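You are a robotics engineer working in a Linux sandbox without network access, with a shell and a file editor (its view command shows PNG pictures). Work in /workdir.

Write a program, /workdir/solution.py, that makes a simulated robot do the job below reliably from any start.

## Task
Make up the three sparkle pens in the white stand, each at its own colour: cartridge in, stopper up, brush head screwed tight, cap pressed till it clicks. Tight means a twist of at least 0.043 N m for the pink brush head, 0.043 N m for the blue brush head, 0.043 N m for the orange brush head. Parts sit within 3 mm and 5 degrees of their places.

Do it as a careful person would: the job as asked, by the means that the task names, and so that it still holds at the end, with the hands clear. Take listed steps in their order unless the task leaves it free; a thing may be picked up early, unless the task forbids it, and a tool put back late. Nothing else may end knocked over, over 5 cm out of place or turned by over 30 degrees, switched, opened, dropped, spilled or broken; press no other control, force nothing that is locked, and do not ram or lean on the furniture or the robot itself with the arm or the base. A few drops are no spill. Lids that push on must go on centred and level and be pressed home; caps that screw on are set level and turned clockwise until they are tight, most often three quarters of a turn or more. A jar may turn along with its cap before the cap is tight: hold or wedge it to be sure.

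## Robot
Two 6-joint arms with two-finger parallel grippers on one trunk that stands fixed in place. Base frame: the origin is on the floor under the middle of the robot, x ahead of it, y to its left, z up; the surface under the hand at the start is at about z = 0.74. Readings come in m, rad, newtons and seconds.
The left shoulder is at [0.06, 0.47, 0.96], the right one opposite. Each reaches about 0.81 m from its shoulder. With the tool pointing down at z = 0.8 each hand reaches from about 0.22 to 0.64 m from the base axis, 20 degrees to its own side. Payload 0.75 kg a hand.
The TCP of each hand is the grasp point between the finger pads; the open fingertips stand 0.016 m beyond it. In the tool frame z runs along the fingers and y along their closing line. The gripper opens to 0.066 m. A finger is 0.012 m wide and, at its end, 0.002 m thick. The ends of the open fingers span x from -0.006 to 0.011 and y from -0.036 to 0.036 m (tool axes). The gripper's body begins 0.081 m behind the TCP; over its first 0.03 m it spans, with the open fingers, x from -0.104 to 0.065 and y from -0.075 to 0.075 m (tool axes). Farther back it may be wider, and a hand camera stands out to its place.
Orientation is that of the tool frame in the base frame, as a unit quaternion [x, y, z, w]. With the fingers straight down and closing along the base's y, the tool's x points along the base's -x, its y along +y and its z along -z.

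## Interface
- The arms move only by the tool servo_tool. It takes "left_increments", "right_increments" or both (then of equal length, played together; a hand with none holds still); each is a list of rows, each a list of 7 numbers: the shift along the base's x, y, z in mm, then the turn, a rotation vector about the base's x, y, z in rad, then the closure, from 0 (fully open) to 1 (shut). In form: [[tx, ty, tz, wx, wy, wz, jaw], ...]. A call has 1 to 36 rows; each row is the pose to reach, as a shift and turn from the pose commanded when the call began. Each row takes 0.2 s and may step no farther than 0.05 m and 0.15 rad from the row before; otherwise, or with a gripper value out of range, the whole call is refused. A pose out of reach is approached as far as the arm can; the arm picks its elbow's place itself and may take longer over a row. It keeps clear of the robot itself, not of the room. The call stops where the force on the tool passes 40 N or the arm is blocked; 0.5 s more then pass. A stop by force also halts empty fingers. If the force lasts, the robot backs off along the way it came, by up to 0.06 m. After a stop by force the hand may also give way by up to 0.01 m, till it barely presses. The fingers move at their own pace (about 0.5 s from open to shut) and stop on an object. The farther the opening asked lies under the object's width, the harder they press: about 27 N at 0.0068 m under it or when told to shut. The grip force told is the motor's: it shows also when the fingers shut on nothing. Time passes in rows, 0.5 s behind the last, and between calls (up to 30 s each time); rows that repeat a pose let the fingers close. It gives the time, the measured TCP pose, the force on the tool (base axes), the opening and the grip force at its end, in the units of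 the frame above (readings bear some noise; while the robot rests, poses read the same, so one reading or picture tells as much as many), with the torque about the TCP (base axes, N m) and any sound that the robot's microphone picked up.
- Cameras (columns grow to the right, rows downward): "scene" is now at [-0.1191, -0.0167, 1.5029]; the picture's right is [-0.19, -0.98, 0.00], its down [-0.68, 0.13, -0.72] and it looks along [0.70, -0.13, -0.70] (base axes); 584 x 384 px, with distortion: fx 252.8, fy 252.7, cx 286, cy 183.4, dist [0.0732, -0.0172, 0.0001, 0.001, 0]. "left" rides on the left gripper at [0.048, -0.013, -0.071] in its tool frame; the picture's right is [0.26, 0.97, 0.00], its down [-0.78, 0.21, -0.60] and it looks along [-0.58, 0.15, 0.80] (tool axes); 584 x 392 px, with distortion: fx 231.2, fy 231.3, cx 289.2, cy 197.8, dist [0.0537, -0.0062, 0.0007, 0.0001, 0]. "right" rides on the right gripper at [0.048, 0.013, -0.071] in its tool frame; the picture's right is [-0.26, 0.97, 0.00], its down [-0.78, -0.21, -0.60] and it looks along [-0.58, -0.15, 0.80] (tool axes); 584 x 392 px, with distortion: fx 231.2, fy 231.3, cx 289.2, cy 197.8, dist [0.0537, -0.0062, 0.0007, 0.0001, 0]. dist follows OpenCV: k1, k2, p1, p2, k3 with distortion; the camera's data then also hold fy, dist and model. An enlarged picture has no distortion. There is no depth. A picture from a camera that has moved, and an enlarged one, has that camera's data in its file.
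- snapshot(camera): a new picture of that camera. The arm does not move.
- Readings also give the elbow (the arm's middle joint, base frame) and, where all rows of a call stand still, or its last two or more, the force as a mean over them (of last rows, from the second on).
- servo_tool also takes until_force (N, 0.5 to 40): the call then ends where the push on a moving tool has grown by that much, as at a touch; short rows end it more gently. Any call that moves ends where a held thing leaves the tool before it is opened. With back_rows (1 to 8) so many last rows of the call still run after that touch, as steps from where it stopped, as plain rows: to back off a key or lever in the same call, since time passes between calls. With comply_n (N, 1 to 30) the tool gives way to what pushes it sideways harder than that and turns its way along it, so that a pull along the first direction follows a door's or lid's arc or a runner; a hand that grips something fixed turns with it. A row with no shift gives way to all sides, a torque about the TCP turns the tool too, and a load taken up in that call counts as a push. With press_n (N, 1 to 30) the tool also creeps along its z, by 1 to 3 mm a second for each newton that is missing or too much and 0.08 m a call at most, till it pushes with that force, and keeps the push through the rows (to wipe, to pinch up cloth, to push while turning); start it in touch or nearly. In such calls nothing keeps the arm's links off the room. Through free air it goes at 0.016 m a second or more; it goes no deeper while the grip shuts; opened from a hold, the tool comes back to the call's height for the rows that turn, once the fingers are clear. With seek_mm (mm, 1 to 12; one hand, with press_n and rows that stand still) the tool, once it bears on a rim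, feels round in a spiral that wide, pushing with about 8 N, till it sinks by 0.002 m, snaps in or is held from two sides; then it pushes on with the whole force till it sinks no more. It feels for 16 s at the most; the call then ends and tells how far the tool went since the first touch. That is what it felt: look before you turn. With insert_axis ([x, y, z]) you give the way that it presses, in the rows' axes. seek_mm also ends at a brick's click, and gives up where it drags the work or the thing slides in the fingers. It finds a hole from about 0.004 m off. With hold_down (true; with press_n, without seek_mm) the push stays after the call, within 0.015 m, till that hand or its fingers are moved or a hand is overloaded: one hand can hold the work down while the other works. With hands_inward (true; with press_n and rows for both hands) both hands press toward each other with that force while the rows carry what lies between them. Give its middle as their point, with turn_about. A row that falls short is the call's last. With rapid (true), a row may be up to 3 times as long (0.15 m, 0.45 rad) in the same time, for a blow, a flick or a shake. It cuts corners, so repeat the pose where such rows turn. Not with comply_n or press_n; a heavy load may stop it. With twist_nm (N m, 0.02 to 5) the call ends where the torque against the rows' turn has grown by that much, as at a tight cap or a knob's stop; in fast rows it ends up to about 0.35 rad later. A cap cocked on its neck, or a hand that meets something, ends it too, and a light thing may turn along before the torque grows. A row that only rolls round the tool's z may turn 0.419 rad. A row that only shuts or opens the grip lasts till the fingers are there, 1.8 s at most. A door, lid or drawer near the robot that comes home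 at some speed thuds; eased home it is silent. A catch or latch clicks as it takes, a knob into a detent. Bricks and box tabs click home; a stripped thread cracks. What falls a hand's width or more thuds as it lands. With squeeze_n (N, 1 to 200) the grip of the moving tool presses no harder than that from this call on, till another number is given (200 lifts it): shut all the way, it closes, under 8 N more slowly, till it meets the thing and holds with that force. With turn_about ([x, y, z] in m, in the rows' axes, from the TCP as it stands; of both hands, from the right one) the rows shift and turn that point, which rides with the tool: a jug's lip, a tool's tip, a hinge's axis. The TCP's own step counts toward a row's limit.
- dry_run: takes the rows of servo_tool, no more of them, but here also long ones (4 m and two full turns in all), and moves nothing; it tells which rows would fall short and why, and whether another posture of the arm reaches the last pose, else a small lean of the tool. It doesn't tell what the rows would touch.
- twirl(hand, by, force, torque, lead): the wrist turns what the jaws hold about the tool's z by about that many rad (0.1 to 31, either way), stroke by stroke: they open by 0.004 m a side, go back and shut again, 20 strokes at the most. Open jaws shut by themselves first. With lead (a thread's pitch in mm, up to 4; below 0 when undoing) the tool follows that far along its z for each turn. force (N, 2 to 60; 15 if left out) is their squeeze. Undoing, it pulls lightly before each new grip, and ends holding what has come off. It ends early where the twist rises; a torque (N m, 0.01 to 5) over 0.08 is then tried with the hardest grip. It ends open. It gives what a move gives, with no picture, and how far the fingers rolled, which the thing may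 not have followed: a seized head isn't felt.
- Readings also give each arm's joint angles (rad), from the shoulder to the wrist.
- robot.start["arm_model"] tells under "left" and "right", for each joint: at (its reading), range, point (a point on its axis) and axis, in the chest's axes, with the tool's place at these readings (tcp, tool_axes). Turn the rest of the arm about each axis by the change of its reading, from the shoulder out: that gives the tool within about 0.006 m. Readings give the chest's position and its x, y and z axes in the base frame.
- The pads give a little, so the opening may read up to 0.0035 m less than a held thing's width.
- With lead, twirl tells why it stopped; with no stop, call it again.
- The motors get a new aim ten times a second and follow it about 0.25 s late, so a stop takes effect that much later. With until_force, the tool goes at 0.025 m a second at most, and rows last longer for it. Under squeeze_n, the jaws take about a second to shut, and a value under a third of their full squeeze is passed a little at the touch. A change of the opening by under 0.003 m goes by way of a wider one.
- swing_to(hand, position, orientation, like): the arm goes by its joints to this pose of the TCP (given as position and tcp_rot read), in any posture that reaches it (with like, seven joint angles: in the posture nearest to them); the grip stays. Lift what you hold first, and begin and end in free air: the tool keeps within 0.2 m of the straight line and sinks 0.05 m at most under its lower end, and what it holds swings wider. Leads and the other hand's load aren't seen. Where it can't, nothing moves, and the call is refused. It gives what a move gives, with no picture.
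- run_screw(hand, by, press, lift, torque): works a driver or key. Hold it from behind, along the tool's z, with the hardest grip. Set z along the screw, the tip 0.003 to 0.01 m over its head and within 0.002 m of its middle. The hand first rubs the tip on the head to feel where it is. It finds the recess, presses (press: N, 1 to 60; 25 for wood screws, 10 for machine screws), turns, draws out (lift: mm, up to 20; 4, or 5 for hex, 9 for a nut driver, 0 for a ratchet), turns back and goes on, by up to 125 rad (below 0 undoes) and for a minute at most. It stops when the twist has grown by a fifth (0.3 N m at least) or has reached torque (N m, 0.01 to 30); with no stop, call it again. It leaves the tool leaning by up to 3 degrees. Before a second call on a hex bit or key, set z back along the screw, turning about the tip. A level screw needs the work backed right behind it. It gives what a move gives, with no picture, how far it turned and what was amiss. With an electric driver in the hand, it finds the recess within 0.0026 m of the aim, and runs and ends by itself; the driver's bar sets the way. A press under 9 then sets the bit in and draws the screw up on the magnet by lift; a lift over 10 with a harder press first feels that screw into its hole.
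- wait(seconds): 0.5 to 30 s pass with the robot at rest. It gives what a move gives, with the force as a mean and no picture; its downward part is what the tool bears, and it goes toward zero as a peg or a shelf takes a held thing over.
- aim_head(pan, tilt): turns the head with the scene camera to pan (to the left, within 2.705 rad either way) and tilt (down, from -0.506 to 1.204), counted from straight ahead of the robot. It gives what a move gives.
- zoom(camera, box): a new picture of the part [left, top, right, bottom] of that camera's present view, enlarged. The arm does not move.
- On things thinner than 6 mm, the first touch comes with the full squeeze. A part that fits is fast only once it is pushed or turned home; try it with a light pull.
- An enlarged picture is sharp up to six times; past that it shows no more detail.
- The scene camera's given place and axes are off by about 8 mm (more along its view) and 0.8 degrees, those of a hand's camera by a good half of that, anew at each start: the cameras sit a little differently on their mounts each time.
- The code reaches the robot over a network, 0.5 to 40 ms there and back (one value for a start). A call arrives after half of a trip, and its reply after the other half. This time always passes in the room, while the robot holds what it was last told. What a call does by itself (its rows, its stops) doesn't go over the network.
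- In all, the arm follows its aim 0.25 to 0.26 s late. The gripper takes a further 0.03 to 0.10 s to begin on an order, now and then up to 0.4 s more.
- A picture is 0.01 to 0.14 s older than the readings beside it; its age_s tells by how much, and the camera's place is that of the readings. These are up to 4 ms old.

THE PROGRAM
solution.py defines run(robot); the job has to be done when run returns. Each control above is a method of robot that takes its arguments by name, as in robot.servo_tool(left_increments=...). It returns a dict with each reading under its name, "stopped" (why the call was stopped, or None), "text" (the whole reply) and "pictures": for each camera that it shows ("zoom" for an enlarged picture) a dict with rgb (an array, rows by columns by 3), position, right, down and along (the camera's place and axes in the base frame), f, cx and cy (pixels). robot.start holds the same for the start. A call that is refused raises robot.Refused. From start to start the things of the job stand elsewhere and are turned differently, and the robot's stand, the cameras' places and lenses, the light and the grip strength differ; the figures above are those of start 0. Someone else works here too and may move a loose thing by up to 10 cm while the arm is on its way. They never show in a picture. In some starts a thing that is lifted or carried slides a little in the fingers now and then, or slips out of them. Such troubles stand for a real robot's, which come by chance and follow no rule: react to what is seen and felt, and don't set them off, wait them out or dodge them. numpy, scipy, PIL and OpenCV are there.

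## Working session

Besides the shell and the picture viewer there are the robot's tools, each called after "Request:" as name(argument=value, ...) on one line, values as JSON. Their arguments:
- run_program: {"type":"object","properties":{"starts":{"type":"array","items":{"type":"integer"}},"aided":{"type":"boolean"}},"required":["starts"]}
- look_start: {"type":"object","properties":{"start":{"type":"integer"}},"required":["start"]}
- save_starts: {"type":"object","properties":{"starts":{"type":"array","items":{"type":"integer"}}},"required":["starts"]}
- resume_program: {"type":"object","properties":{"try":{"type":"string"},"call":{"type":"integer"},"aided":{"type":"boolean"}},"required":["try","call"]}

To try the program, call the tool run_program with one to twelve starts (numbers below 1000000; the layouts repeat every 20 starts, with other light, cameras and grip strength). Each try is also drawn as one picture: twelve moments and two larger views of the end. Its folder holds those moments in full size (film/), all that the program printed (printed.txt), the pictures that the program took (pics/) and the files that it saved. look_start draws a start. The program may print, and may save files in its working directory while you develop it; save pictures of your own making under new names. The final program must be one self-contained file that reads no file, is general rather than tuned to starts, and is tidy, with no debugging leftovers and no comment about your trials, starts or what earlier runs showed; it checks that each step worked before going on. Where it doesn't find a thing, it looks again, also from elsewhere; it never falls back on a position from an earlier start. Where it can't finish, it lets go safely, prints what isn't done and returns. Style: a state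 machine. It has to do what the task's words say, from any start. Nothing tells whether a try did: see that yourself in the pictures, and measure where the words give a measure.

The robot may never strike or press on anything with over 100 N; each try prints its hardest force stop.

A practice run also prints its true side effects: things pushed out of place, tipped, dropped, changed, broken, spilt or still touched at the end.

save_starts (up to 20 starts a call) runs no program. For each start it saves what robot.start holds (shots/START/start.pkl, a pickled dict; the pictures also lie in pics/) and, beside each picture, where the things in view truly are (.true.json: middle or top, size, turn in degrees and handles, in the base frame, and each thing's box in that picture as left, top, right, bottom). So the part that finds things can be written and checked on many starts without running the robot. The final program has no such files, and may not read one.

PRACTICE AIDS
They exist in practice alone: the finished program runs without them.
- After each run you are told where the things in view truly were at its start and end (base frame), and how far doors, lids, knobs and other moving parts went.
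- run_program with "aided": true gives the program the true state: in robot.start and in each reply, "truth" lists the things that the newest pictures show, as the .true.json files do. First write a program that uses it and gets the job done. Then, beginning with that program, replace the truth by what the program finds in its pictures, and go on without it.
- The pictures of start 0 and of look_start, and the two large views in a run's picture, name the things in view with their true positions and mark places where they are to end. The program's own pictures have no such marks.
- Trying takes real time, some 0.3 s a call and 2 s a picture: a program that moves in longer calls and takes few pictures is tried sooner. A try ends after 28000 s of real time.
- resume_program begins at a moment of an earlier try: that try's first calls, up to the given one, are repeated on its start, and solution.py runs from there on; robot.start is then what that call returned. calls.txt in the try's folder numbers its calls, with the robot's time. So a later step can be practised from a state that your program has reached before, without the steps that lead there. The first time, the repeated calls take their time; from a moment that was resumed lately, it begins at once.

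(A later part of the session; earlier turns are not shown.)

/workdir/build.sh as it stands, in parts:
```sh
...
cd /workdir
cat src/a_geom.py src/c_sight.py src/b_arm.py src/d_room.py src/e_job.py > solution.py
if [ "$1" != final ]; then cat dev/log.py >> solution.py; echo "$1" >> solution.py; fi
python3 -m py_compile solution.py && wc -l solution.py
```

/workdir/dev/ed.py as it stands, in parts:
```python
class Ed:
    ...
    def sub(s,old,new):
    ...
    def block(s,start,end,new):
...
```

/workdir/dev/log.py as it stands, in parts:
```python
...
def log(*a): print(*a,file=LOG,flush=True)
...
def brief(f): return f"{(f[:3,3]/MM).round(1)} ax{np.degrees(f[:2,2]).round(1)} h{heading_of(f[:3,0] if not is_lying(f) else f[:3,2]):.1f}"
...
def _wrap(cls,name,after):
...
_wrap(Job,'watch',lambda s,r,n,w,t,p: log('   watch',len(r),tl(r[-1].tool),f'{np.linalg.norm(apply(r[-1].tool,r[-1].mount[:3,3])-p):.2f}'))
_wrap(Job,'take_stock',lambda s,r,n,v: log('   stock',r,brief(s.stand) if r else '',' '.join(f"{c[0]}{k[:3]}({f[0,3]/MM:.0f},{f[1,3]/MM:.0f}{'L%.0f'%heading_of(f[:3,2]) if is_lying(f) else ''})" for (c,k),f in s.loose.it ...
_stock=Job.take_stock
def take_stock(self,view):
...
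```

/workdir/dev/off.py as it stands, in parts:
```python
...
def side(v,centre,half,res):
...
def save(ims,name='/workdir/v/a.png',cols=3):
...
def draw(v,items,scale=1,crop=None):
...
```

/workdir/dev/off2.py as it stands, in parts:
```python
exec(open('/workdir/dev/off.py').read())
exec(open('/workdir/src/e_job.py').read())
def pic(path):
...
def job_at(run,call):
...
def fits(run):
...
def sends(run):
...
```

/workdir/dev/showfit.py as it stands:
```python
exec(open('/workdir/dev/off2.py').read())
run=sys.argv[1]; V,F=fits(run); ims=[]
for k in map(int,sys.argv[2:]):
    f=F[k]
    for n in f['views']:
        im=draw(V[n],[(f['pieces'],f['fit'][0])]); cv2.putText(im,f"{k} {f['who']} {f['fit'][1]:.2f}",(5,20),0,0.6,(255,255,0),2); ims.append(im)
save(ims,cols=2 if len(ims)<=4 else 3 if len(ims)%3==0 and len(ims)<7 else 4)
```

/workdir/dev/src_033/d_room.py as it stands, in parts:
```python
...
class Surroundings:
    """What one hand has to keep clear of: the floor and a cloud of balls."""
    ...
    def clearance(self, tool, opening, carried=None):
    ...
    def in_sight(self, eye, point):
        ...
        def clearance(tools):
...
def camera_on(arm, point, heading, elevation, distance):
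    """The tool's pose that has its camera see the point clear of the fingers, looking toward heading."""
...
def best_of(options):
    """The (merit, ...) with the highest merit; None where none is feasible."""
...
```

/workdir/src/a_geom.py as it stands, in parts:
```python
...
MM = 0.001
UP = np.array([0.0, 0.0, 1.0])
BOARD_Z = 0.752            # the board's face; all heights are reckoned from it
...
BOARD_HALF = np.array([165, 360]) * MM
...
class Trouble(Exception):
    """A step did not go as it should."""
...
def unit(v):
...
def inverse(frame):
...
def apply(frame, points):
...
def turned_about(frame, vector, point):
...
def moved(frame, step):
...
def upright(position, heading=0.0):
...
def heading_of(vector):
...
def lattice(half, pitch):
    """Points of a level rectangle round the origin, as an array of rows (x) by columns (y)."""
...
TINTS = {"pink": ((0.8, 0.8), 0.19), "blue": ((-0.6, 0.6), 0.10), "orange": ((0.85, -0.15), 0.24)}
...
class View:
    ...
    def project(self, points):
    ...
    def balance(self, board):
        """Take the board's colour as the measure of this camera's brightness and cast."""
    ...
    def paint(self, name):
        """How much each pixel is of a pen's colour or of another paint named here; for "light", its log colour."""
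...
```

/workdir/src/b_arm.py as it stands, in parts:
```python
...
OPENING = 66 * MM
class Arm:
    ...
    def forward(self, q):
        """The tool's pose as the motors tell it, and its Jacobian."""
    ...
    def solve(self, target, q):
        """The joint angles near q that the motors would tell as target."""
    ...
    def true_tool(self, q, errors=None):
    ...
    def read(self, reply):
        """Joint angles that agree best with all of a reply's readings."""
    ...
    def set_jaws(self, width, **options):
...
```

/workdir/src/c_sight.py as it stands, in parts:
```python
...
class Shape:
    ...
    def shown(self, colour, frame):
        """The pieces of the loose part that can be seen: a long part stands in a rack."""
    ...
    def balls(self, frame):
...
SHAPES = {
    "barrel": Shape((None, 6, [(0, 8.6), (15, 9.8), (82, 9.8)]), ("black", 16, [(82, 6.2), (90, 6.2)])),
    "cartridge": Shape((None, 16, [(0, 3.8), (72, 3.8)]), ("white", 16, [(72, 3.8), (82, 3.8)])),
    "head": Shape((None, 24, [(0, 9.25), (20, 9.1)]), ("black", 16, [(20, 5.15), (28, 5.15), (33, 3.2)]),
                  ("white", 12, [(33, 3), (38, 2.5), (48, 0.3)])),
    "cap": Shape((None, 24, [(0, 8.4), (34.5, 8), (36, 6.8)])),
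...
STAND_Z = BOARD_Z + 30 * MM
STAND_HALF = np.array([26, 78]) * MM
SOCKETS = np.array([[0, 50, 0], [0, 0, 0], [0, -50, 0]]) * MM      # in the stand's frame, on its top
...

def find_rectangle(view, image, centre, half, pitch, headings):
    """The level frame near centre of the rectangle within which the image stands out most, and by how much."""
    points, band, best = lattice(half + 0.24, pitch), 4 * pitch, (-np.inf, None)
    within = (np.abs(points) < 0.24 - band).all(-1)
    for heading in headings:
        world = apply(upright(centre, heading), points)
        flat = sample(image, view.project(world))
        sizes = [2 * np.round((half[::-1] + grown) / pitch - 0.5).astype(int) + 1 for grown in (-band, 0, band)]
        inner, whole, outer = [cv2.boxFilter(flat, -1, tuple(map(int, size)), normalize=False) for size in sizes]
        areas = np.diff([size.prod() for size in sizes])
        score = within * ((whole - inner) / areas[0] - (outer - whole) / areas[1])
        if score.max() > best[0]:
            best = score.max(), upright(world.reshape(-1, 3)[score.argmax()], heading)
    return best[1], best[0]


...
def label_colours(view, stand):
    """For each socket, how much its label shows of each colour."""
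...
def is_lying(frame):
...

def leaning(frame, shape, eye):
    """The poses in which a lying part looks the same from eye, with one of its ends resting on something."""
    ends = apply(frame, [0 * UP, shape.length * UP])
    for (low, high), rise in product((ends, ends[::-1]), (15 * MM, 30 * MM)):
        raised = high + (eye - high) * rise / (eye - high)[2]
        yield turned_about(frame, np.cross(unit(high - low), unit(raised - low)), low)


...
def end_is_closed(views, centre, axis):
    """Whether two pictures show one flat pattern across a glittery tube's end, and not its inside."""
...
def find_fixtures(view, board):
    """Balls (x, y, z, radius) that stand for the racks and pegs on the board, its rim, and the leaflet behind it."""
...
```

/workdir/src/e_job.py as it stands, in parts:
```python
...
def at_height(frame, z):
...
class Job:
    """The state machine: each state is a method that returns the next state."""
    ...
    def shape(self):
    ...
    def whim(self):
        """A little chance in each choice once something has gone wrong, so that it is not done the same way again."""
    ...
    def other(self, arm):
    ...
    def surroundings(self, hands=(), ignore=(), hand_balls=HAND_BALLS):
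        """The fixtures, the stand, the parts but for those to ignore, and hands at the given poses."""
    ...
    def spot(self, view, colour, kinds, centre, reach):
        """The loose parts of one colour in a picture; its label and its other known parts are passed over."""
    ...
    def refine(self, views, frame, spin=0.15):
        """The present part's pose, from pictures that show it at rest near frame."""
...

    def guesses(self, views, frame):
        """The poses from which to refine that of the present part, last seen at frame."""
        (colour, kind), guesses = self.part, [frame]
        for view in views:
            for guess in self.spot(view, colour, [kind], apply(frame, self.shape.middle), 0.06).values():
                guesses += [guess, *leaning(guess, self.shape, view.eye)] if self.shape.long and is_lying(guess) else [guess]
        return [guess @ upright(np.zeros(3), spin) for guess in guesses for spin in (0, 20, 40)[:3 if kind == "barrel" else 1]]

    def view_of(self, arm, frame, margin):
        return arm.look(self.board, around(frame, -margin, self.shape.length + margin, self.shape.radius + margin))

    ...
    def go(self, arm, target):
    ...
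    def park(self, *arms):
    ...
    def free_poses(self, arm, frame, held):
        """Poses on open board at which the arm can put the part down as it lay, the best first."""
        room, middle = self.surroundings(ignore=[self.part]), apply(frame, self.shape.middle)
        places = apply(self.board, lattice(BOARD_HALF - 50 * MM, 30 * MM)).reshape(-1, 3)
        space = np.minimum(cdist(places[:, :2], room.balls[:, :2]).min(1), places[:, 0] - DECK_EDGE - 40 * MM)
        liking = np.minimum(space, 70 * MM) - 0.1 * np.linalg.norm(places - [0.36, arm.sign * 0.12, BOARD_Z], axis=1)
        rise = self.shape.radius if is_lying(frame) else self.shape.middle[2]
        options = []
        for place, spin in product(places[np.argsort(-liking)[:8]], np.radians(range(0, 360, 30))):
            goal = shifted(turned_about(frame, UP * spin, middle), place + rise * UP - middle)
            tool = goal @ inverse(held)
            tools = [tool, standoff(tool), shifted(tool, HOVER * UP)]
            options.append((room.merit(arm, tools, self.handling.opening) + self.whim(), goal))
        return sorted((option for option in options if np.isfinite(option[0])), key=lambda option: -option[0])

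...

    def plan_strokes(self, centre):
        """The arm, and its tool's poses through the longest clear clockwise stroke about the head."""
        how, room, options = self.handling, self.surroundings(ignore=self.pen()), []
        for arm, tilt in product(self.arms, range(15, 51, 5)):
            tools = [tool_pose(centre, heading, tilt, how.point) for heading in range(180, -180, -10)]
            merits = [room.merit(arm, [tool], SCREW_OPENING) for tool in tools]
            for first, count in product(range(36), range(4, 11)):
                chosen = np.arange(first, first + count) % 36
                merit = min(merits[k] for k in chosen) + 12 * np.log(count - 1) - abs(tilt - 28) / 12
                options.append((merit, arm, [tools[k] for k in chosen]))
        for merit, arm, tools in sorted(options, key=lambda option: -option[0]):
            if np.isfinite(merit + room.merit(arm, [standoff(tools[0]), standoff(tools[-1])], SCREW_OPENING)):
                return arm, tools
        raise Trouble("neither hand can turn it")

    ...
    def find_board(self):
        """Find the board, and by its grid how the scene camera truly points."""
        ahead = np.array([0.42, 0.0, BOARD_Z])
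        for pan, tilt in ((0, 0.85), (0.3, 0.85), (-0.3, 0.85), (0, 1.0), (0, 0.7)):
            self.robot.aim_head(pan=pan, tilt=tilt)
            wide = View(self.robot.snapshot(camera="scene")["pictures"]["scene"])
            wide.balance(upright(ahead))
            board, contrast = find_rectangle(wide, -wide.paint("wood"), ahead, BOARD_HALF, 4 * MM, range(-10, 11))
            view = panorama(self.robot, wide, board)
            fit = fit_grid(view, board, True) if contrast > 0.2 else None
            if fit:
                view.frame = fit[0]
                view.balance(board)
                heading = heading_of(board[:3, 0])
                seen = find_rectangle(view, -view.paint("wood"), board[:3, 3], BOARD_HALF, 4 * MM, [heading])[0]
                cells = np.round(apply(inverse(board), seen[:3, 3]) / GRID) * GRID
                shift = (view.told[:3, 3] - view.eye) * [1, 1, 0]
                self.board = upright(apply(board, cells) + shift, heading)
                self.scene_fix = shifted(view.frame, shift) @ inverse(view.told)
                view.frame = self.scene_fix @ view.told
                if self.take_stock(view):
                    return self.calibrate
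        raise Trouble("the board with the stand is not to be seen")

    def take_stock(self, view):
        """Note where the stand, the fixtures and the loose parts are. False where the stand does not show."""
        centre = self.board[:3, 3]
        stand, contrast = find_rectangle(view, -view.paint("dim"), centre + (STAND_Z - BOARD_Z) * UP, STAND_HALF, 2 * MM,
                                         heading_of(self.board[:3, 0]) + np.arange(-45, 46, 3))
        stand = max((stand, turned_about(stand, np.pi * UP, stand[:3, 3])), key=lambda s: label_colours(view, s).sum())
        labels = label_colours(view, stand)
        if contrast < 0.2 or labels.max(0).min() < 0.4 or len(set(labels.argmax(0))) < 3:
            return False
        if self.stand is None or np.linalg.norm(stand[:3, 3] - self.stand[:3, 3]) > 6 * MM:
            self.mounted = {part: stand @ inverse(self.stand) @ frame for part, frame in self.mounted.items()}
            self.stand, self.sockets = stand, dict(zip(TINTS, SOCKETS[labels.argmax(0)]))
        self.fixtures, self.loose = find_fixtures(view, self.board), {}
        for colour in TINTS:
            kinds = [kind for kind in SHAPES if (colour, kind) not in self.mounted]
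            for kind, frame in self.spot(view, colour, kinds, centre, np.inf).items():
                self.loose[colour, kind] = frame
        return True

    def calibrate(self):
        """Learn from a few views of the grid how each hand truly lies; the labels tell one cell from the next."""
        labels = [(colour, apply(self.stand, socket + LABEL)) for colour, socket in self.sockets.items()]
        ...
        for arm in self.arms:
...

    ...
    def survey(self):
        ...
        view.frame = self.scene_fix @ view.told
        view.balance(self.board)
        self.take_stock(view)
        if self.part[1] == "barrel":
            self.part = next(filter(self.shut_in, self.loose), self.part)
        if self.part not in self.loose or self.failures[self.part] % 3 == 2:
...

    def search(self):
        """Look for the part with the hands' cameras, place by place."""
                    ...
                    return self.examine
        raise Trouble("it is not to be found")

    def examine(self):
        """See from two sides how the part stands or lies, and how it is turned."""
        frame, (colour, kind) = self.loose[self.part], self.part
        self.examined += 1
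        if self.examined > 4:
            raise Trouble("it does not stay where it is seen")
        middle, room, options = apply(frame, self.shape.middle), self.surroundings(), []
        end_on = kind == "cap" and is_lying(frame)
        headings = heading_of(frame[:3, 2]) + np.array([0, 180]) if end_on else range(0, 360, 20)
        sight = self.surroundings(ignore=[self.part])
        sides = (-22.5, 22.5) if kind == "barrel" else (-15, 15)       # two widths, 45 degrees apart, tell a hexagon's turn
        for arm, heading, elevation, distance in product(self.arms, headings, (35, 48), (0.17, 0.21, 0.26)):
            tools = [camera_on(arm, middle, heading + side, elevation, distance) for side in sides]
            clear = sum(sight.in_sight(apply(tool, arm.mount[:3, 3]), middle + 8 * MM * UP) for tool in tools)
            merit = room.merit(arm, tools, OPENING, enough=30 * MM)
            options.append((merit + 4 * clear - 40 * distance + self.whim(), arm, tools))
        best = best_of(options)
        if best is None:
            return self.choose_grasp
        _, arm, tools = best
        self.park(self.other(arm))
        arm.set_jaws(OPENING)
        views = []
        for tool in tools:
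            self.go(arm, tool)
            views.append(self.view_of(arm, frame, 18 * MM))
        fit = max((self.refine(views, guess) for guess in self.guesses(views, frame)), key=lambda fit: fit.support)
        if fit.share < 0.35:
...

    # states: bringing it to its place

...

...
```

```bash
cd /workdir; cat > /tmp/e.py <<'E'
exec(open('dev/ed.py').read())
with Ed('src/c_sight.py') as e:
    e.sub('''def leaning(frame, shape, eye):''','''def end_for_end(frame, shape):
    return turned_about(frame, np.pi * unit(np.cross(frame[:3, 2], UP)), apply(frame, shape.middle))


def leaning(frame, shape, eye):''')
with Ed('src/e_job.py') as e:
    e.block('''    def guesses(self, views, frame):''','''    def view_of(self''','''    def best_fit(self, views, guesses):
        spins = [upright(np.zeros(3), spin) for spin in ((0, 20, 40) if self.part[1] == "barrel" else [0])]
        return max((self.refine(views, guess @ spin) for guess, spin in product(guesses, spins)),
                   key=lambda fit: fit.support)

    def locate(self, views, frame):
        """The present part's pose, from pictures of where it was last seen. It may stand, lie or lean."""
        (colour, kind), shape, guesses = self.part, self.shape, [frame]
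        for view in views:
            for guess in self.spot(view, colour, [kind], apply(frame, shape.middle), 0.06).values():
                guesses += [guess, *leaning(guess, shape, view.eye)] if shape.long and is_lying(guess) else [guess]
        fit = self.best_fit(views, guesses)
        if shape.long and is_lying(fit.frame):
            fit = self.best_fit(views, [fit.frame, end_for_end(fit.frame, shape)])
        if fit.share < 0.35:
            raise Trouble("it is not where it was seen")
        return fit.frame

''')
    e.block('''    def examine(self):''','''    # states: bringing it''','''    def examine(self):
        """See from two sides how the part stands or lies, and how it is turned."""
        frame, kind = self.loose[self.part], self.part[1]
        self.examined += 1
        if self.examined > 4:
            raise Trouble("it does not stay where it is seen")
        best = best_of(self.viewpoints(frame))
        if best is None:
            return self.choose_grasp
        _, arm, tools = best
        self.park(self.other(arm))
        arm.set_jaws(OPENING)
        views = []
        for tool in tools:
            self.go(arm, tool)
            views.append(self.view_of(arm, frame, 18 * MM))
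        self.loose[self.part] = seen = self.locate(views, frame)
        if kind == "cap" and is_lying(seen):
            toward_eyes = unit((views[0].eye + views[1].eye - 2 * apply(frame, self.shape.middle)) * [1, 1, 0])
            if not is_lying(frame) or abs(seen[:3, 2] @ toward_eyes) < 0.8:
                return self.examine
            top_is_near = seen[:3, 2] @ toward_eyes > 0
            if end_is_closed(views, apply(seen, self.shape.length * top_is_near * UP), seen[:3, 2]) != top_is_near:
                self.loose[self.part] = end_for_end(seen, self.shape)
        return self.choose_grasp

''')
    e.sub('''    def plan_strokes(self, centre):''','''    def viewpoints(self, frame):
        """(merit, arm, two poses) to examine the part from: a lying cap end on, other lying parts from the side."""
        room, sight = self.surroundings(), self.surroundings(ignore=[self.part])
        middle, along, kind = apply(frame, self.shape.middle), heading_of(frame[:3, 2]), self.part[1]
        headings = (along, along + 180) if kind == "cap" and is_lying(frame) else range(0, 360, 20)
        sides = (-22.5, 22.5) if kind == "barrel" else (-15, 15)    # two widths 45 degrees apart tell a hexagon's turn
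        for arm, heading, elevation, distance in product(self.arms, headings, (35, 48), (0.17, 0.21, 0.26)):
            tools = [camera_on(arm, middle, heading + side, elevation, distance) for side in sides]
            clear = sum(sight.in_sight(apply(tool, arm.mount[:3, 3]), middle + 8 * MM * UP) for tool in tools)
            across = is_lying(frame) * abs(np.sin(np.radians(heading - along)))
            merit = room.merit(arm, tools, OPENING, enough=30 * MM) + 4 * clear + 8 * across - 40 * distance
            yield merit + self.whim(), arm, tools

    def plan_strokes(self, centre):''')
    e.sub('''        rise = self.shape.radius if is_lying(frame) else self.shape.middle[2]
        options = []
''','''        rise, options = self.shape.middle[2], []
        if is_lying(frame):
            rise, axis = self.shape.radius, frame[:3, 2]
            frame = turned_about(frame, np.cross(axis, unit(axis * [1, 1, 0])), middle)
''')
    e.sub('''        raise Trouble("it is not to be found")''','''        self.failures[self.part] += 2
        raise Trouble("it is not to be found")''')
E
python3 /tmp/e.py; cat > dev/t30.py <<'E'
exec(open('/workdir/dev/off2.py').read())
import re
for run in sys.argv[1:]:
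    V,F=fits(run); L=open(f'runs/{run}/log.txt').read()
    for m in re.finditer(r"\[(\d+) t=\d+ r=\d+\] examine (.*)\n\s+fit#(\d+)",L):
        try: job=job_at(run,int(m[1]))
        except KeyError: continue
        frame=job.loose.get(job.part)
        if frame is None or not(is_lying(frame) and job.shape.long): continue
        views=[V[n] for n in F[int(m[3])]['views']]
        try: f=job.locate(views,frame)
        except Trouble as e: print(run,m[1],job.part,e); continue
        a=job.best_fit(views,[f]); b=job.best_fit(views,[end_for_end(f,job.shape)])
        print(run,m[1],job.part,f'h{heading_of(f[:3,2]):.0f} tilt {np.degrees(np.arccos(f[2,2])):.0f} {a.support/MM:.0f} vs {b.support/MM:.0f}', 'view across',[round(abs(np.cross(unit((v.eye-f[:3,3])*[1,1,0]),f[:3,2])[2]),2) for v in views])
E
python3 dev/t30.py 035_start2{1,2,3,4,5,7}
```

```text
035_start21 439 ('blue', 'cartridge') h58 tilt 91 237 vs 201 view across [np.float64(0.33), np.float64(0.68)]
035_start22 522 ('blue', 'cartridge') h-1 tilt 90 240 vs 206 view across [np.float64(0.59), np.float64(0.87)]
035_start23 305 ('pink', 'barrel') h-9 tilt 109 210 vs 181 view across [np.float64(0.76), np.float64(0.23)]
035_start23 331 ('pink', 'barrel') h-9 tilt 109 207 vs 169 view across [np.float64(0.73), np.float64(0.3)]
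035_start23 352 ('pink', 'barrel') h-8 tilt 108 237 vs 220 view across [np.float64(0.94), np.float64(0.75)]
035_start23 373 ('pink', 'barrel') h-9 tilt 109 206 vs 173 view across [np.float64(0.75), np.float64(0.22)]
035_start23 399 ('pink', 'barrel') h-10 tilt 109 192 vs 168 view across [np.float64(0.34), np.float64(0.7)]
035_start23 420 ('pink', 'barrel') h-8 tilt 108 240 vs 227 view across [np.float64(0.94), np.float64(0.75)]
035_start23 441 ('pink', 'barrel') h-10 tilt 109 185 vs 159 view across [np.float64(0.91), np.float64(0.31)]
035_start23 573 ('blue', 'cartridge') h52 tilt 91 197 vs 165 view across [np.float64(0.36), np.float64(0.03)]
035_start24 336 ('pink', 'barrel') h2 tilt 91 254 vs 244 view across [np.float64(0.8), np.float64(0.97)]
035_start24 396 ('pink', 'barrel') h151 tilt 90 276 vs 268 view across [np.float64(0.92), np.float64(0.93)]
035_start24 619 ('blue', 'cartridge') h-115 tilt 91 221 vs 204 view across [np.float64(0.07), np.float64(0.66)]
035_start25 477 ('blue', 'cartridge') h10 tilt 90 226 vs 192 view across [np.float64(0.49), np.float64(0.8)]
035_start25 506 ('blue', 'cartridge') h10 tilt 90 266 vs 237 view across [np.float64(0.72), np.float64(0.94)]
035_start25 566 ('blue', 'cartridge') it is not where it was seen
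035_start25 590 ('blue', 'cartridge') it is not where it was seen
035_start25 612 ('blue', 'cartridge') h90 tilt 90 146 vs 123 view across [np.float64(0.54), np.float64(0.16)]
035_start25 639 ('blue', 'cartridge') it is not where it was seen
035_start25 662 ('blue', 'cartridge') h96 tilt 83 260 vs 234 view across [np.float64(0.65), np.float64(0.91)]
035_start25 683 ('blue', 'cartridge') h90 tilt 91 153 vs 119 view across [np.float64(0.54), np.float64(0.18)]
035_start27 502 ('blue', 'cartridge') h-122 tilt 90 173 vs 147 view across [np.float64(0.31), np.float64(0.41)]
035_start27 550 ('blue', 'cartridge') h-121 tilt 90 190 vs 153 view across [np.float64(0.15), np.float64(0.77)]
035_start27 608 ('blue', 'cartridge') h-59 tilt 91 215 vs 180 view across [np.float64(0.86), np.float64(1.0)]
035_start27 625 ('blue', 'cartridge') it is not where it was seen
035_start27 654 ('blue', 'cartridge') it is not where it was seen
035_start27 680 ('blue', 'cartridge') it is not where it was seen
035_start27 711 ('blue', 'cartridge') h-85 tilt 90 174 vs 160 view across [np.float64(0.83), np.float64(0.53)]
035_start27 775 ('blue', 'cartridge') h94 tilt 91 189 vs 148 view across [np.float64(0.14), np.float64(0.53)]
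```

```bash
cd /workdir; grep -v "pano\|stops so far" runs/035_start27/log.txt | awk '/DROP/{n++} n==2' | grep "^\[\|truth\|EXC\|shut\|lower\|plan" | cut -c1-150 | sed -n 1,72p
```

```text
   EXC Trouble('the part is not in the fingers')
[480 t=540 r=487] recover ('blue', 'cartridge')
[482 t=543 r=488] survey ('blue', 'cartridge')
   truth {'centre': [0.405, 0.081, 0.756], 'yaw': -32.0, 'tilt': 90, 'foot_top_z': [0.751, 0.761]}
[497 t=553 r=499] search ('blue', 'cartridge')
[502 t=562 r=506] examine ('blue', 'cartridge')
   truth {'centre': [0.405, 0.081, 0.756], 'yaw': -32.0, 'tilt': 90, 'foot_top_z': [0.751, 0.761]}
[511 t=573 r=515] choose_grasp ('blue', 'cartridge')
   plan 23.6 left h-122 t15 -> h-62 t15 aside=True open18 goal [294.7  34.6 756. ] ax[ 27.  -50.5] h-61.9
[511 t=573 r=528] approach ('blue', 'cartridge')
   truth {'centre': [0.405, 0.081, 0.756], 'yaw': -32.0, 'tilt': 90, 'foot_top_z': [0.751, 0.761]}
[516 t=591 r=537] pick ('blue', 'cartridge')
   lower True n6 miss[-0.1 -0.  -0.4] F[1.2, -0.7, 2.6]
   shut 0.0 17.5N
   EXC Trouble('the fingers did not close on it')
[524 t=600 r=542] recover ('blue', 'cartridge')
[526 t=604 r=545] survey ('blue', 'cartridge')
   truth {'centre': [0.412, 0.076, 0.756], 'yaw': 149.0, 'tilt': 90, 'foot_top_z': [0.752, 0.76]}
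[540 t=610 r=554] search ('blue', 'cartridge')
[550 t=624 r=563] examine ('blue', 'cartridge')
   truth {'centre': [0.412, 0.076, 0.756], 'yaw': 149.0, 'tilt': 90, 'foot_top_z': [0.752, 0.76]}
[559 t=634 r=570] choose_grasp ('blue', 'cartridge')
   plan 27.3 left h-121 t10 -> h-61 t10 aside=True open18 goal [294.1  34.3 755.8] ax[ 28. -50.] h-60.8
[559 t=634 r=582] approach ('blue', 'cartridge')
   truth {'centre': [0.412, 0.076, 0.756], 'yaw': 149.0, 'tilt': 90, 'foot_top_z': [0.752, 0.76]}
[564 t=652 r=589] pick ('blue', 'cartridge')
   lower True n6 miss[-0.5  0.6 -0.2] F[0.3, -0.7, 2.4]
   shut 6.7 20.8N
[578 t=666 r=597] put_aside ('blue', 'cartridge')
   lower True n5 miss[ 0.  -0.2 -0.4] F[-3.3, 7.5, 2.4]
[588 t=682 r=609] survey ('blue', 'cartridge')
   truth {'centre': [0.312, -0.004, 0.756], 'yaw': -150.0, 'tilt': 90, 'foot_top_z': [0.751, 0.761]}
[602 t=688 r=618] search ('blue', 'cartridge')
[608 t=698 r=623] examine ('blue', 'cartridge')
   truth {'centre': [0.312, -0.004, 0.756], 'yaw': -150.0, 'tilt': 90, 'foot_top_z': [0.751, 0.761]}
[618 t=716 r=635] choose_grasp ('blue', 'cartridge')
   plan 28.6 right h-60 t-20 -> h-15 t71 aside=False open24 goal [441.6 -25.7 789. ] ax[0. 0.] h-15.1
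[618 t=716 r=635] approach ('blue', 'cartridge')
   truth {'centre': [0.392, 0.056, 0.756], 'yaw': -175.0, 'tilt': 90, 'foot_top_z': [0.751, 0.761]}
[625 t=736 r=646] examine ('blue', 'cartridge')
   EXC Trouble('it is not where it was seen')
[637 t=759 r=659] recover ('blue', 'cartridge')
[639 t=764 r=661] survey ('blue', 'cartridge')
   truth {'centre': [0.392, 0.056, 0.756], 'yaw': -175.0, 'tilt': 90, 'foot_top_z': [0.751, 0.761]}
[654 t=771 r=672] examine ('blue', 'cartridge')
   EXC Trouble('it is not where it was seen')
[664 t=786 r=682] recover ('blue', 'cartridge')
[666 t=791 r=683] survey ('blue', 'cartridge')
   truth {'centre': [0.392, 0.056, 0.756], 'yaw': -175.0, 'tilt': 90, 'foot_top_z': [0.751, 0.761]}
[680 t=797 r=692] examine ('blue', 'cartridge')
   EXC Trouble('it is not where it was seen')
[689 t=810 r=701] recover ('blue', 'cartridge')
[691 t=816 r=704] survey ('blue', 'cartridge')
   truth {'centre': [0.392, 0.056, 0.756], 'yaw': -175.0, 'tilt': 90, 'foot_top_z': [0.751, 0.761]}
[705 t=823 r=713] search ('blue', 'cartridge')
[711 t=833 r=720] examine ('blue', 'cartridge')
   truth {'centre': [0.392, 0.056, 0.756], 'yaw': -175.0, 'tilt': 90, 'foot_top_z': [0.751, 0.761]}
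[722 t=853 r=733] choose_grasp ('blue', 'cartridge')
   plan 29.8 left h95 t15 -> h-85 t15 aside=True open18 goal [345.1 -93.  755.9] ax[-5.4 57. ] h95.4
[722 t=853 r=743] approach ('blue', 'cartridge')
   truth {'centre': [0.392, 0.056, 0.756], 'yaw': -175.0, 'tilt': 90, 'foot_top_z': [0.751, 0.761]}
[727 t=870 r=751] pick ('blue', 'cartridge')
   lower True n6 miss[-0.7  0.1 -0. ] F[1.3, -1.2, 2.0]
   shut 6.6 16.2N
[740 t=884 r=762] put_aside ('blue', 'cartridge')
   lower False n9 miss[-2.   2.3 -2.3] F[2.2, -4.4, 3.7]
[755 t=910 r=780] survey ('blue', 'cartridge')
   truth {'centre': [0.342, -0.059, 0.756], 'yaw': 5.0, 'tilt': 90, 'foot_top_z': [0.751, 0.761]}
[770 t=918 r=791] search ('blue', 'cartridge')
[775 t=929 r=796] examine ('blue', 'cartridge')
   truth {'centre': [0.342, -0.059, 0.756], 'yaw': 5.0, 'tilt': 90, 'foot_top_z': [0.751, 0.761]}
[784 t=939 r=805] choose_grasp ('blue', 'cartridge')
```

```bash
cd /workdir; cat > dev/t31.py <<'E'
exec(open('/workdir/dev/off2.py').read())
run,c0,c1=sys.argv[1],int(sys.argv[2]),int(sys.argv[3])
job=job_at(run,c0); frame=job.loose[job.part]; print(frame[:3,3],heading_of(frame[:3,2]))
room=Surroundings(job.board,job.shape.balls(frame)); room.above_floor=lambda p: np.ones(len(p))
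for d in sends(run):
    if c0<d['call']<=c1:
        arm=job.arms[d['side']=='right']; f0=arm.forward(d['q'])[0]; q=d['q']; out=[]
        for s in d['steps']:
            q=arm.solve(moved(f0,s),q); t=arm.true_tool(q); out.append((room.clearance(t,0.066),t[:3,3]))
        k=int(np.argmin([o[0] for o in out]))
        print(d['call'],d['side'],d['who'],len(out),f'clear {out[k][0]/MM:.0f} at row {k}',(out[k][1]/MM).round(),'end',(arm.true_tool(d['q2'])[:3,3]/MM).round(),d['reply']['clock'],d['reply'][d['side']+'_elbow'])
E
python3 dev/t31.py 035_start27 608 625; python3 dev/t31.py 035_start25 566 577
```

```text
[0.29 0.03 0.76] -60.37046036568661
609 right ['travel', 'go'] 25 clear 1000 at row 0 [342. -75. 932.] end [ 297. -555. 1086.] 703.8 [0.011, -0.4527, 1.2597]
610 left ['set_jaws', 'g'] 2 clear 1000 at row 0 [ 301.  561. 1080.] end [ 300.  561. 1078.] 705.0 [0.022, 0.455, 1.2628]
611 left ['travel', 'go'] 31 clear 63 at row 29 [273.  21. 839.] end [275.  24. 837.] 711.8 [0.1208, 0.2769, 1.1897]
612 left ['glance', 'look'] 1 clear 61 at row 0 [275.  24. 837.] end [275.  24. 837.] 712.5 [0.1208, 0.2769, 1.1897]
615 left ['travel', 'go'] 11 clear 61 at row 0 [275.  23. 837.] end [268.   9. 834.] 715.4 [0.1198, 0.2401, 1.1494]
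616 left ['glance', 'look'] 1 clear 64 at row 0 [268.   9. 834.] end [268.   8. 834.] 716.1 [0.1198, 0.2401, 1.1494]
619 left ['travel', 'go'] 34 clear 69 at row 0 [291.  28. 851.] end [ 296.  554. 1083.] 724.4 [0.0157, 0.4543, 1.2588]
620 left ['travel', 'go'] 1 clear 1000 at row 0 [ 296.  554. 1083.] end [ 295.  554. 1083.] 725.1 [0.0157, 0.4543, 1.2588]
621 right ['set_jaws', 'g'] 2 clear 1000 at row 0 [ 297. -555. 1086.] end [ 295. -555. 1085.] 728.0 [0.0109, -0.4497, 1.2611]
622 right ['travel', 'go'] 34 clear 46 at row 30 [344. -48. 821.] end [342. -54. 818.] 735.4 [0.2079, -0.3048, 1.1709]
623 right ['glance', 'look'] 1 clear 44 at row 0 [342. -54. 818.] end [342. -54. 818.] 736.1 [0.2079, -0.3048, 1.1709]
[0.35 0.13 0.76] 69.83066685051037
567 right ['travel', 'go'] 29 clear 1000 at row 0 [289.  27. 917.] end [ 295. -553. 1089.] 723.4 [0.0087, -0.4489, 1.2599]
568 left ['set_jaws', 'g'] 2 clear 1000 at row 0 [ 303.  560. 1082.] end [ 301.  560. 1082.] 724.5 [0.0091, 0.4492, 1.259]
569 left ['travel', 'go'] 34 clear 115 at row 33 [436. 207. 878.] end [433. 211. 875.] 731.9 [0.2521, 0.3653, 1.169]
570 left ['travel', 'go'] 7 clear 54 at row 5 [401. 153. 828.] end [402. 154. 829.] 733.9 [0.2591, 0.3216, 1.1392]
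571 left ['glance', 'look'] 1 clear 55 at row 0 [402. 154. 829.] end [402. 153. 829.] 734.6 [0.2591, 0.3216, 1.1392]
574 left ['travel', 'go'] 9 clear 61 at row 1 [403. 164. 838.] end [401. 175. 835.] 737.1 [0.2431, 0.3574, 1.1781]
575 left ['glance', 'look'] 1 clear 54 at row 0 [401. 175. 835.] end [401. 175. 835.] 737.8 [0.2431, 0.3574, 1.1781]
```

```bash
cd /workdir; grep -A2 "^\[625 \|^\[654 \|^\[680 \|^\[711 " runs/035_start27/log.txt | cut -c1-150; grep -A1 "^\[639 \|^\[666 " runs/035_start27/log.txt | cut -c1-250; python3 dev/showfit.py 035_start27 $(grep -A1 "^\[654 \|^\[680 \|^\[711 " runs/035_start27/log.txt | grep -o "fit#[0-9]*" | tr -d 'fit#')
```

```text
[625 t=736 r=646] examine ('blue', 'cartridge')
   fit#50 refine [293.3  33.6 757.1] ax[ 29.  -49.4] h-59.6 d[0. 0. 0.] share 0.00 len 0
   EXC Trouble('it is not where it was seen')
--
[654 t=771 r=672] examine ('blue', 'cartridge')
   fit#51 refine [293.3  33.6 757.1] ax[ 29.  -49.4] h-59.6 d[0. 0. 0.] share 0.00 len 0
   EXC Trouble('it is not where it was seen')
--
[680 t=797 r=692] examine ('blue', 'cartridge')
   fit#52 refine [312.8  39.2 758.7] ax[  3.  -57.2] h-87.0 d[19.6  5.5  1.5] share 0.00 len 0
   EXC Trouble('it is not where it was seen')
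--
[711 t=833 r=720] examine ('blue', 'cartridge')
   fit#53 refine [389.1  97.6 757.5] ax[  5.4 -57. ] h-84.6 d[-2.4 -1.5  1.7] share 0.49 len 165
   fit#54 refine [389.1  97.6 757.5] ax[  5.4 -57. ] h-84.6 d[-2.  -1.3  1.7] share 0.49 len 164
[639 t=764 r=661] survey ('blue', 'cartridge')
   stock False  pcap(420,-222) phea(472,-363) pcar(343,128) bcap(400,-338) bhea(460,-191) ocap(418,-168) ohea(471,-271) bcar(293,34L-60) 1556
--
[666 t=791 r=683] survey ('blue', 'cartridge')
   stock False  pcap(420,-222) phea(472,-363) pcar(343,128) bcap(400,-338) bhea(460,-191) ocap(418,-168) ohea(471,-271) bcar(293,34L-60) 1556
```

View /workdir/v/a.png

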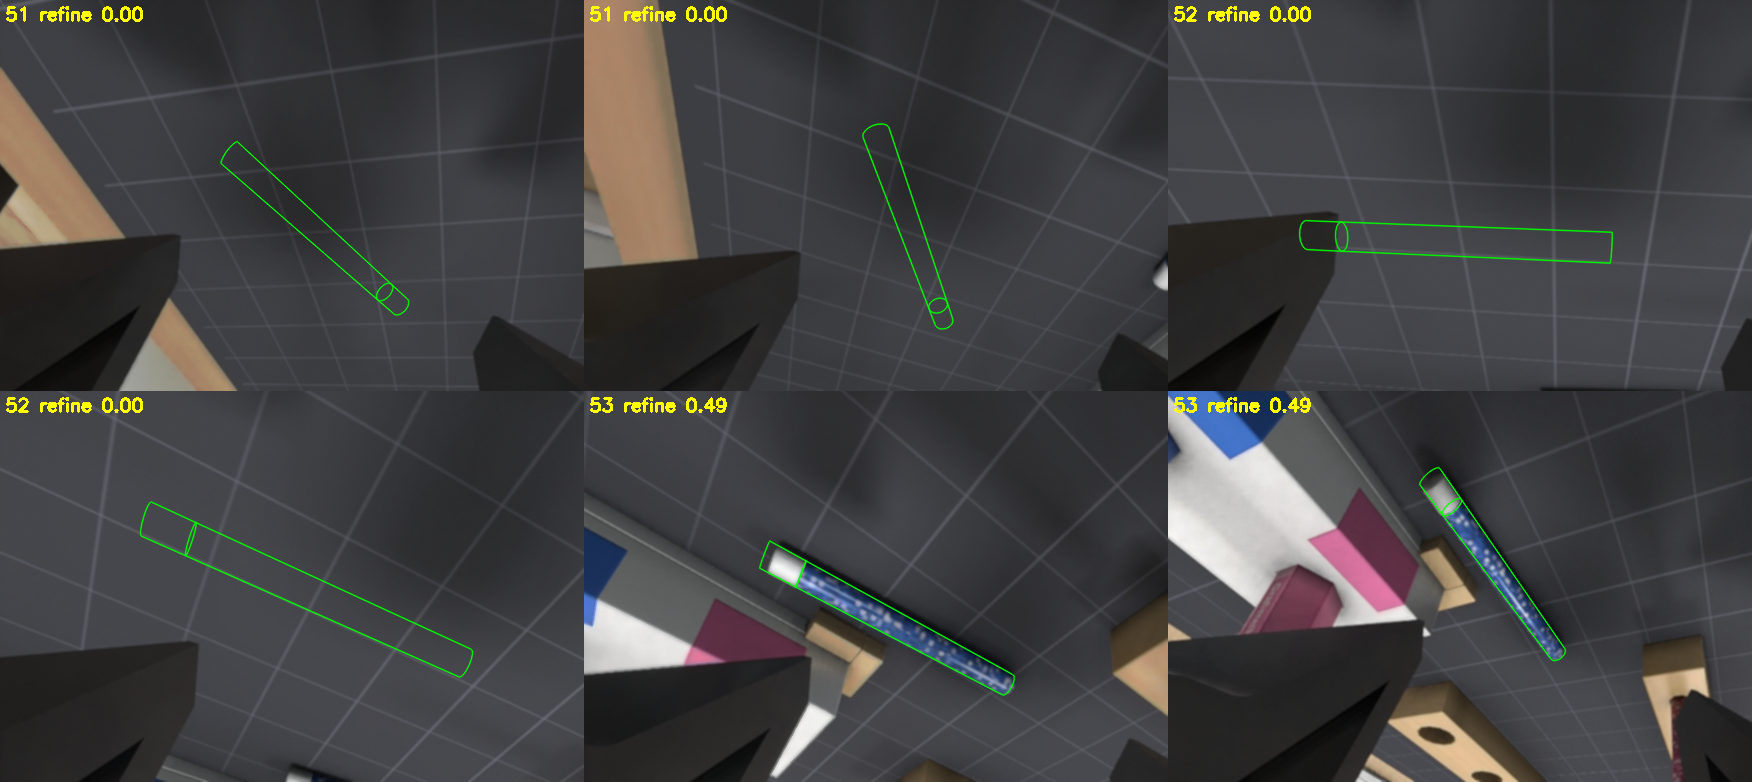

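```bash
cd /workdir; for f in runs/03[2345]_*/log.txt; do echo -n "$(echo $f | cut -d/ -f2):$(grep -c 'stock False' $f)/$(grep -c 'stock' $f) "; done; echo; cat > dev/t32.py <<'E'
exec(open('/workdir/dev/off2.py').read())
import re
for run in sys.argv[1:]:
    V,F=fits(run); L=open(f'runs/{run}/log.txt').read()
    for m in re.finditer(r"\[(\d+) t=\d+ r=\d+\] survey (.*)\n\s+stock (\w+).*\n\s+pano shot (\d+)",L):
        job=job_at(run,int(m[1])); view=V[int(m[4])]
        stand, contrast = find_rectangle(view, -view.paint("dim"), job.board[:3,3] + (STAND_Z - BOARD_Z) * UP, STAND_HALF, 2 * MM, heading_of(job.board[:3, 0]) + np.arange(-45, 46, 3))
        stand = max((stand, turned_about(stand, np.pi * UP, stand[:3, 3])), key=lambda s: label_colours(view, s).sum())
        print(run,m[1],m[3],f'{contrast:.2f}',((stand-job.stand)[:3,3]/MM).round(1),round(heading_of(stand[:3,0])),label_colours(view,stand).max(0).round(2),label_colours(view,job.stand).max(0).round(2))
E
python3 dev/t32.py 035_start27 | head -12
```

```text
032_start21:9/13 032_start22:1/13 032_start23:9/13 032_start27:11/13 032_start30:0/13 032_start58:10/13 033_start24:10/13 033_start25:0/13 033_start28:0/13 033_start29:0/13 033_start31:0/19 033_start32:6/13 033_start33:7/13 033_start34:0/13 033_start36:9/13 033_start37:0/13 033_start40:9/13 033_start46:0/13 034_start31:0/14 034_start39:9/13 034_start51:9/14 034_start55:11/13 035_start21:12/16 035_start22:4/17 035_start23:0/19 035_start24:21/24 035_start25:0/21 035_start27:20/23 
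035_start27 50 True 0.52 [0. 0. 0.] 0 [1. 1. 1.] [1. 1. 1.]
035_start27 145 True 0.49 [157.9 -44.6  -0.1] 0 [0. 0. 0.] [1. 1. 1.]
035_start27 237 False 0.49 [158.3 -44.9  -0.2] 0 [0. 0. 0.] [1. 1. 1.]
035_start27 334 False 0.49 [158.3 -44.9  -0.3] 0 [0. 0. 0.] [1. 1. 1.]
035_start27 442 False 0.48 [158.3 -44.9  -0.3] 0 [0. 0. 0.] [1. 1. 1.]
035_start27 482 False 0.49 [158.3 -44.9  -0.3] 0 [0. 0. 0.] [1. 1. 1.]
035_start27 526 False 0.49 [158.3 -44.9  -0.3] 0 [0. 0. 0.] [1. 1. 1.]
035_start27 588 False 0.49 [158.3 -44.9  -0.3] 0 [0. 0. 0.] [1. 1. 1.]
035_start27 639 False 0.48 [158.3 -44.9  -0.3] 0 [0. 0. 0.] [1. 1. 1.]
035_start27 666 False 0.49 [158.3 -44.9  -0.3] 0 [0. 0. 0.] [1. 1. 1.]
035_start27 691 False 0.48 [158.3 -44.9  -0.3] 0 [0. 0. 0.] [1. 1. 1.]
035_start27 755 False 0.49 [158.3 -44.9  -0.3] 0 [0. 0. 0.] [1. 1. 1.]
```

```bash
cd /workdir; cat > /tmp/e.py <<'E'
exec(open('dev/ed.py').read())
with Ed('src/c_sight.py') as e:
    e.sub('''def find_rectangle(view, image, centre, half, pitch, headings):''','''def find_rectangle(view, image, centre, reach, half, pitch, headings):''')
    e.sub('''lattice(half + 0.24, pitch)''','''lattice(half + reach, pitch)''')
    e.sub('''np.abs(points) < 0.24 - band''','''np.abs(points) < reach - band''')
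with Ed('src/e_job.py') as e:
    e.sub('''            board, contrast = find_rectangle(wide, -wide.paint("wood"), ahead, BOARD_HALF, 4 * MM, range(-10, 11))
''','''            board, contrast = find_rectangle(wide, -wide.paint("wood"), ahead, 0.24, BOARD_HALF, 4 * MM, range(-10, 11))
''')
    e.sub('''board[:3, 3], BOARD_HALF, 4 * MM, [heading])[0]''','''board[:3, 3], 0.24, BOARD_HALF, 4 * MM, [heading])[0]''')
    e.sub('''                if self.take_stock(view):
                    return self.calibrate
''','''                if self.find_stand(view):
                    self.take_stock(view)
                    return self.calibrate
''')
    e.block('''    def take_stock(self, view):''','''    def calibrate(self):''','''    def find_stand(self, view):
        """Note where the stand is, and which socket has which colour. False where it does not show."""
        centre, headings = at_height(self.board, STAND_Z)[:3, 3], heading_of(self.board[:3, 0]) + np.arange(-45, 46, 3)
        stand, contrast = find_rectangle(view, -view.paint("dim"), centre, 0.12, STAND_HALF, 2 * MM, headings)
        stand = max((stand, turned_about(stand, np.pi * UP, stand[:3, 3])), key=lambda s: label_colours(view, s).sum())
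        labels = label_colours(view, stand)
        if contrast < 0.2 or labels.max(0).min() < 0.4 or len(set(labels.argmax(0))) < 3:
            return False
        if self.stand is None or np.linalg.norm(stand[:3, 3] - self.stand[:3, 3]) > 6 * MM:
            self.mounted = {part: stand @ inverse(self.stand) @ frame for part, frame in self.mounted.items()}
            self.stand, self.sockets = stand, dict(zip(TINTS, SOCKETS[labels.argmax(0)]))
        return True

    def take_stock(self, view):
        """Note where the fixtures and the loose parts are."""
        self.fixtures, self.loose = find_fixtures(view, self.board), {}
        for colour in TINTS:
            kinds = [kind for kind in SHAPES if (colour, kind) not in self.mounted]
            for kind, frame in self.spot(view, colour, kinds, self.board[:3, 3], np.inf).items():
                self.loose[colour, kind] = frame

''')
    e.sub('''        view.balance(self.board)
        self.take_stock(view)
''','''        view.balance(self.board)
        self.find_stand(view)
        self.take_stock(view)
''')
with Ed('dev/log.py') as e:
    e.sub("log('   stock',r,brief(s.stand) if r else '',","log('   stock',True,brief(s.stand),")
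    e.sub("_stock=Job.take_stock","_wrap(Job,'find_stand',lambda s,r,n,v: r or log('   STAND NOT SEEN'))\n_stock=Job.take_stock")
E
python3 /tmp/e.py; cat > dev/t32.py <<'E'
exec(open('/workdir/dev/off2.py').read())
import re
for run in sys.argv[1:]:
    V,F=fits(run); L=open(f'runs/{run}/log.txt').read(); first=None; out=[]; cs=[]
    for m in re.finditer(r"\[(\d+) t=\d+ r=\d+\] survey (.*)\n\s+stock (\w+).*\n\s+pano shot (\d+)",L):
        job=job_at(run,int(m[1])); view=V[int(m[4])]; old=job.stand
        centre, headings = at_height(job.board, STAND_Z)[:3, 3], heading_of(job.board[:3, 0]) + np.arange(-45, 46, 3)
        st,c=find_rectangle(view, -view.paint("dim"), centre, 0.12, STAND_HALF, 2 * MM, headings); cs.append((c,np.linalg.norm((st-old)[:3,3])/MM))
        if not job.find_stand(view): out.append(f'{m[1]}:nostand')
        if job.stand is not old: out.append(f'{m[1]}:standmoved{((job.stand-old)[:3,3]/MM).round()}')
        job.take_stock(view); first=first or dict(job.loose)
        for p in product(TINTS,SHAPES):
            if p in job.mounted: continue
            if p not in job.loose: out.append(f'{m[1]}:{p[0][0]}{p[1][:3]} missing')
            elif p in first:
                d=np.linalg.norm((job.loose[p]-first[p])[:3,3])/MM
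                if d>3 or is_lying(job.loose[p])!=is_lying(first[p]): out.append(f'{m[1]}:{p[0][0]}{p[1][:3]} {d:.0f}{"L" if is_lying(job.loose[p]) else ""}')
        V[int(m[4])]=None
    cs=np.array(cs); print(run,f'contrast {cs[:,0].min():.2f}..{cs[:,0].max():.2f} off {cs[:,1].max():.1f}',out,flush=True)
E
ls runs | grep "^03[234]_" > /tmp/l; (timeout 560 python3 dev/t32.py $(sed -n '1~2p' /tmp/l) > /tmp/o1 2>&1 &  timeout 560 python3 dev/t32.py $(sed -n '2~2p' /tmp/l) > /tmp/o2 2>&1; wait); cat /tmp/o1 /tmp/o2
```

```text
032_start21 contrast 0.38..0.53 off 0.6 ['200:phea 15L', '200:bhea 15L', '460:phea 14L']
032_start23 contrast 0.39..0.51 off 0.7 ['294:ocar 511L']
032_start30 contrast 0.37..0.50 off 1.0 []
033_start24 contrast 0.32..0.43 off 1.3 ['50:bcar missing', '129:bcar missing', '237:bcar missing', '321:bcar missing', '392:bcar missing']
033_start28 contrast 0.36..0.52 off 2.5 ['140:phea 15', '219:phea 14', '300:phea 14', '392:phea 15', '471:phea 14', '549:phea 14']
033_start31 contrast 0.39..0.52 off 0.5 ['113:bhea missing', '203:bhea missing', '269:bhea missing', '361:bhea missing', '434:bhea missing', '498:bhea missing', '713:bhea missing', '762:bhea missing', '809:bhea missing', '856:bhea missing', '903:bhea missing', '950:bhea missing', '997:bhea missing', '1043:bhea missing', '1090:bhea missing', '1295:bhea missing', '1365:bhea missing']
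033_start33 contrast 0.41..0.55 off 0.5 []
033_start36 contrast 0.38..0.53 off 1.7 []
033_start40 contrast 0.38..0.53 off 0.7 []
034_start31 contrast 0.38..0.52 off 1.2 ['84:bhea 197', '159:bhea 197', '236:bhea 197', '333:bhea 197', '398:bhea 208L', '465:bhea 197', '531:bhea 197', '739:bhea 197']
034_start51 contrast 0.36..0.49 off 0.5 ['80:bhea 199', '160:bhea 199', '251:bhea 199', '317:bhea 200', '400:bhea 199', '470:bhea 200', '534:bhea 199', '730:bhea 199']
032_start22 contrast 0.39..0.52 off 1.2 ['467:bhea 15']
032_start27 contrast 0.38..0.52 off 1.1 []
032_start58 contrast 0.36..0.52 off 0.6 []
033_start25 contrast 0.40..0.54 off 0.6 ['46:bcar missing', '154:bcar missing', '237:bcar missing', '315:bcar missing', '381:bcar missing']
033_start29 contrast 0.39..0.52 off 1.1 ['265:bhea 15L', '342:bhea 16L', '414:bhea 16L']
033_start32 contrast 0.38..0.53 off 1.5 []
033_start34 contrast 0.40..0.54 off 1.0 []
033_start37 contrast 0.40..0.54 off 1.0 []
033_start46 contrast 0.39..0.53 off 2.0 ['760:bcap 34L']
034_start39 contrast 0.42..0.56 off 1.1 []
034_start55 contrast 0.39..0.53 off 2.1 ['50:bcar missing', '126:bcar missing', '210:bcar missing', '294:bcar missing', '365:bcar missing']
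```

```bash
cd /workdir; grep -n "def draw" -A14 dev/off.py; cat > dev/t33.py <<'E'
exec(open('/workdir/dev/off2.py').read())
import re
ims=[]
for a in sys.argv[1:]:
    run,call,col,kind=a.split(':'); V,F=fits(run); L=open(f'runs/{run}/log.txt').read()
    m=re.search(r"\[%s t=\d+ r=\d+\] survey (.*)\n\s+stock (\w+).*\n\s+pano shot (\d+)"%call,L)
    job=job_at(run,int(call)); view=V[int(m[3])]; old=job.loose.get((col,kind)); job.take_stock(view); f=job.loose.get((col,kind))
    for g in ([f,old] if f is not None and old is not None and np.linalg.norm((f-old)[:3,3])>0.05 else [f if f is not None else old]):
        im=draw(view,[(SHAPES[kind].shown(col,g),g)]); sc=im.shape[1]/view.rgb.shape[1]; c=(view.project(apply(g,SHAPES[kind].middle))*sc).astype(int)
        im=np.pad(im,((110,110),(110,110),(0,0)))[c[1]:c[1]+220,c[0]:c[0]+220]; im=cv2.resize(im,None,fx=2,fy=2); cv2.putText(im,a,(3,15),0,0.5,(255,255,0),1); ims.append(im)
save(ims,cols=4)
E
python3 dev/t33.py 032_start21:200:pink:head 032_start21:200:blue:head 033_start28:140:pink:head 032_start23:294:orange:cartridge 033_start29:265:blue:head 033_start46:760:blue:cap 032_start22:467:blue:head
```

```text
49:def draw(v,items,scale=1,crop=None):
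50-    im=cv2.resize(v.rgb,None,fx=scale,fy=scale,interpolation=cv2.INTER_CUBIC) if scale!=1 else v.rgb.copy()
51-    for pieces,frame in items:
52-        for p,_,o in outlines(v,pieces,frame): cv2.polylines(im,[np.round(((o+0.5)*scale-0.5)*8).astype(np.int32)],True,(0,255,0),1,cv2.LINE_AA,3)
53-    return im
54-def board_of(n):
55-    c=np.array(truth(n)['pink pen barrel']['centre'])+[-0.07,-0.21,0]; c[2]=BOARD_Z; return upright(c)
56-def name_of(c,k): return c+' '+dict(barrel='pen barrel',cartridge='ink cartridge',head='brush head',cap='brush cap')[k]
57-exec(open('/workdir/src/d_room.py').read())
```

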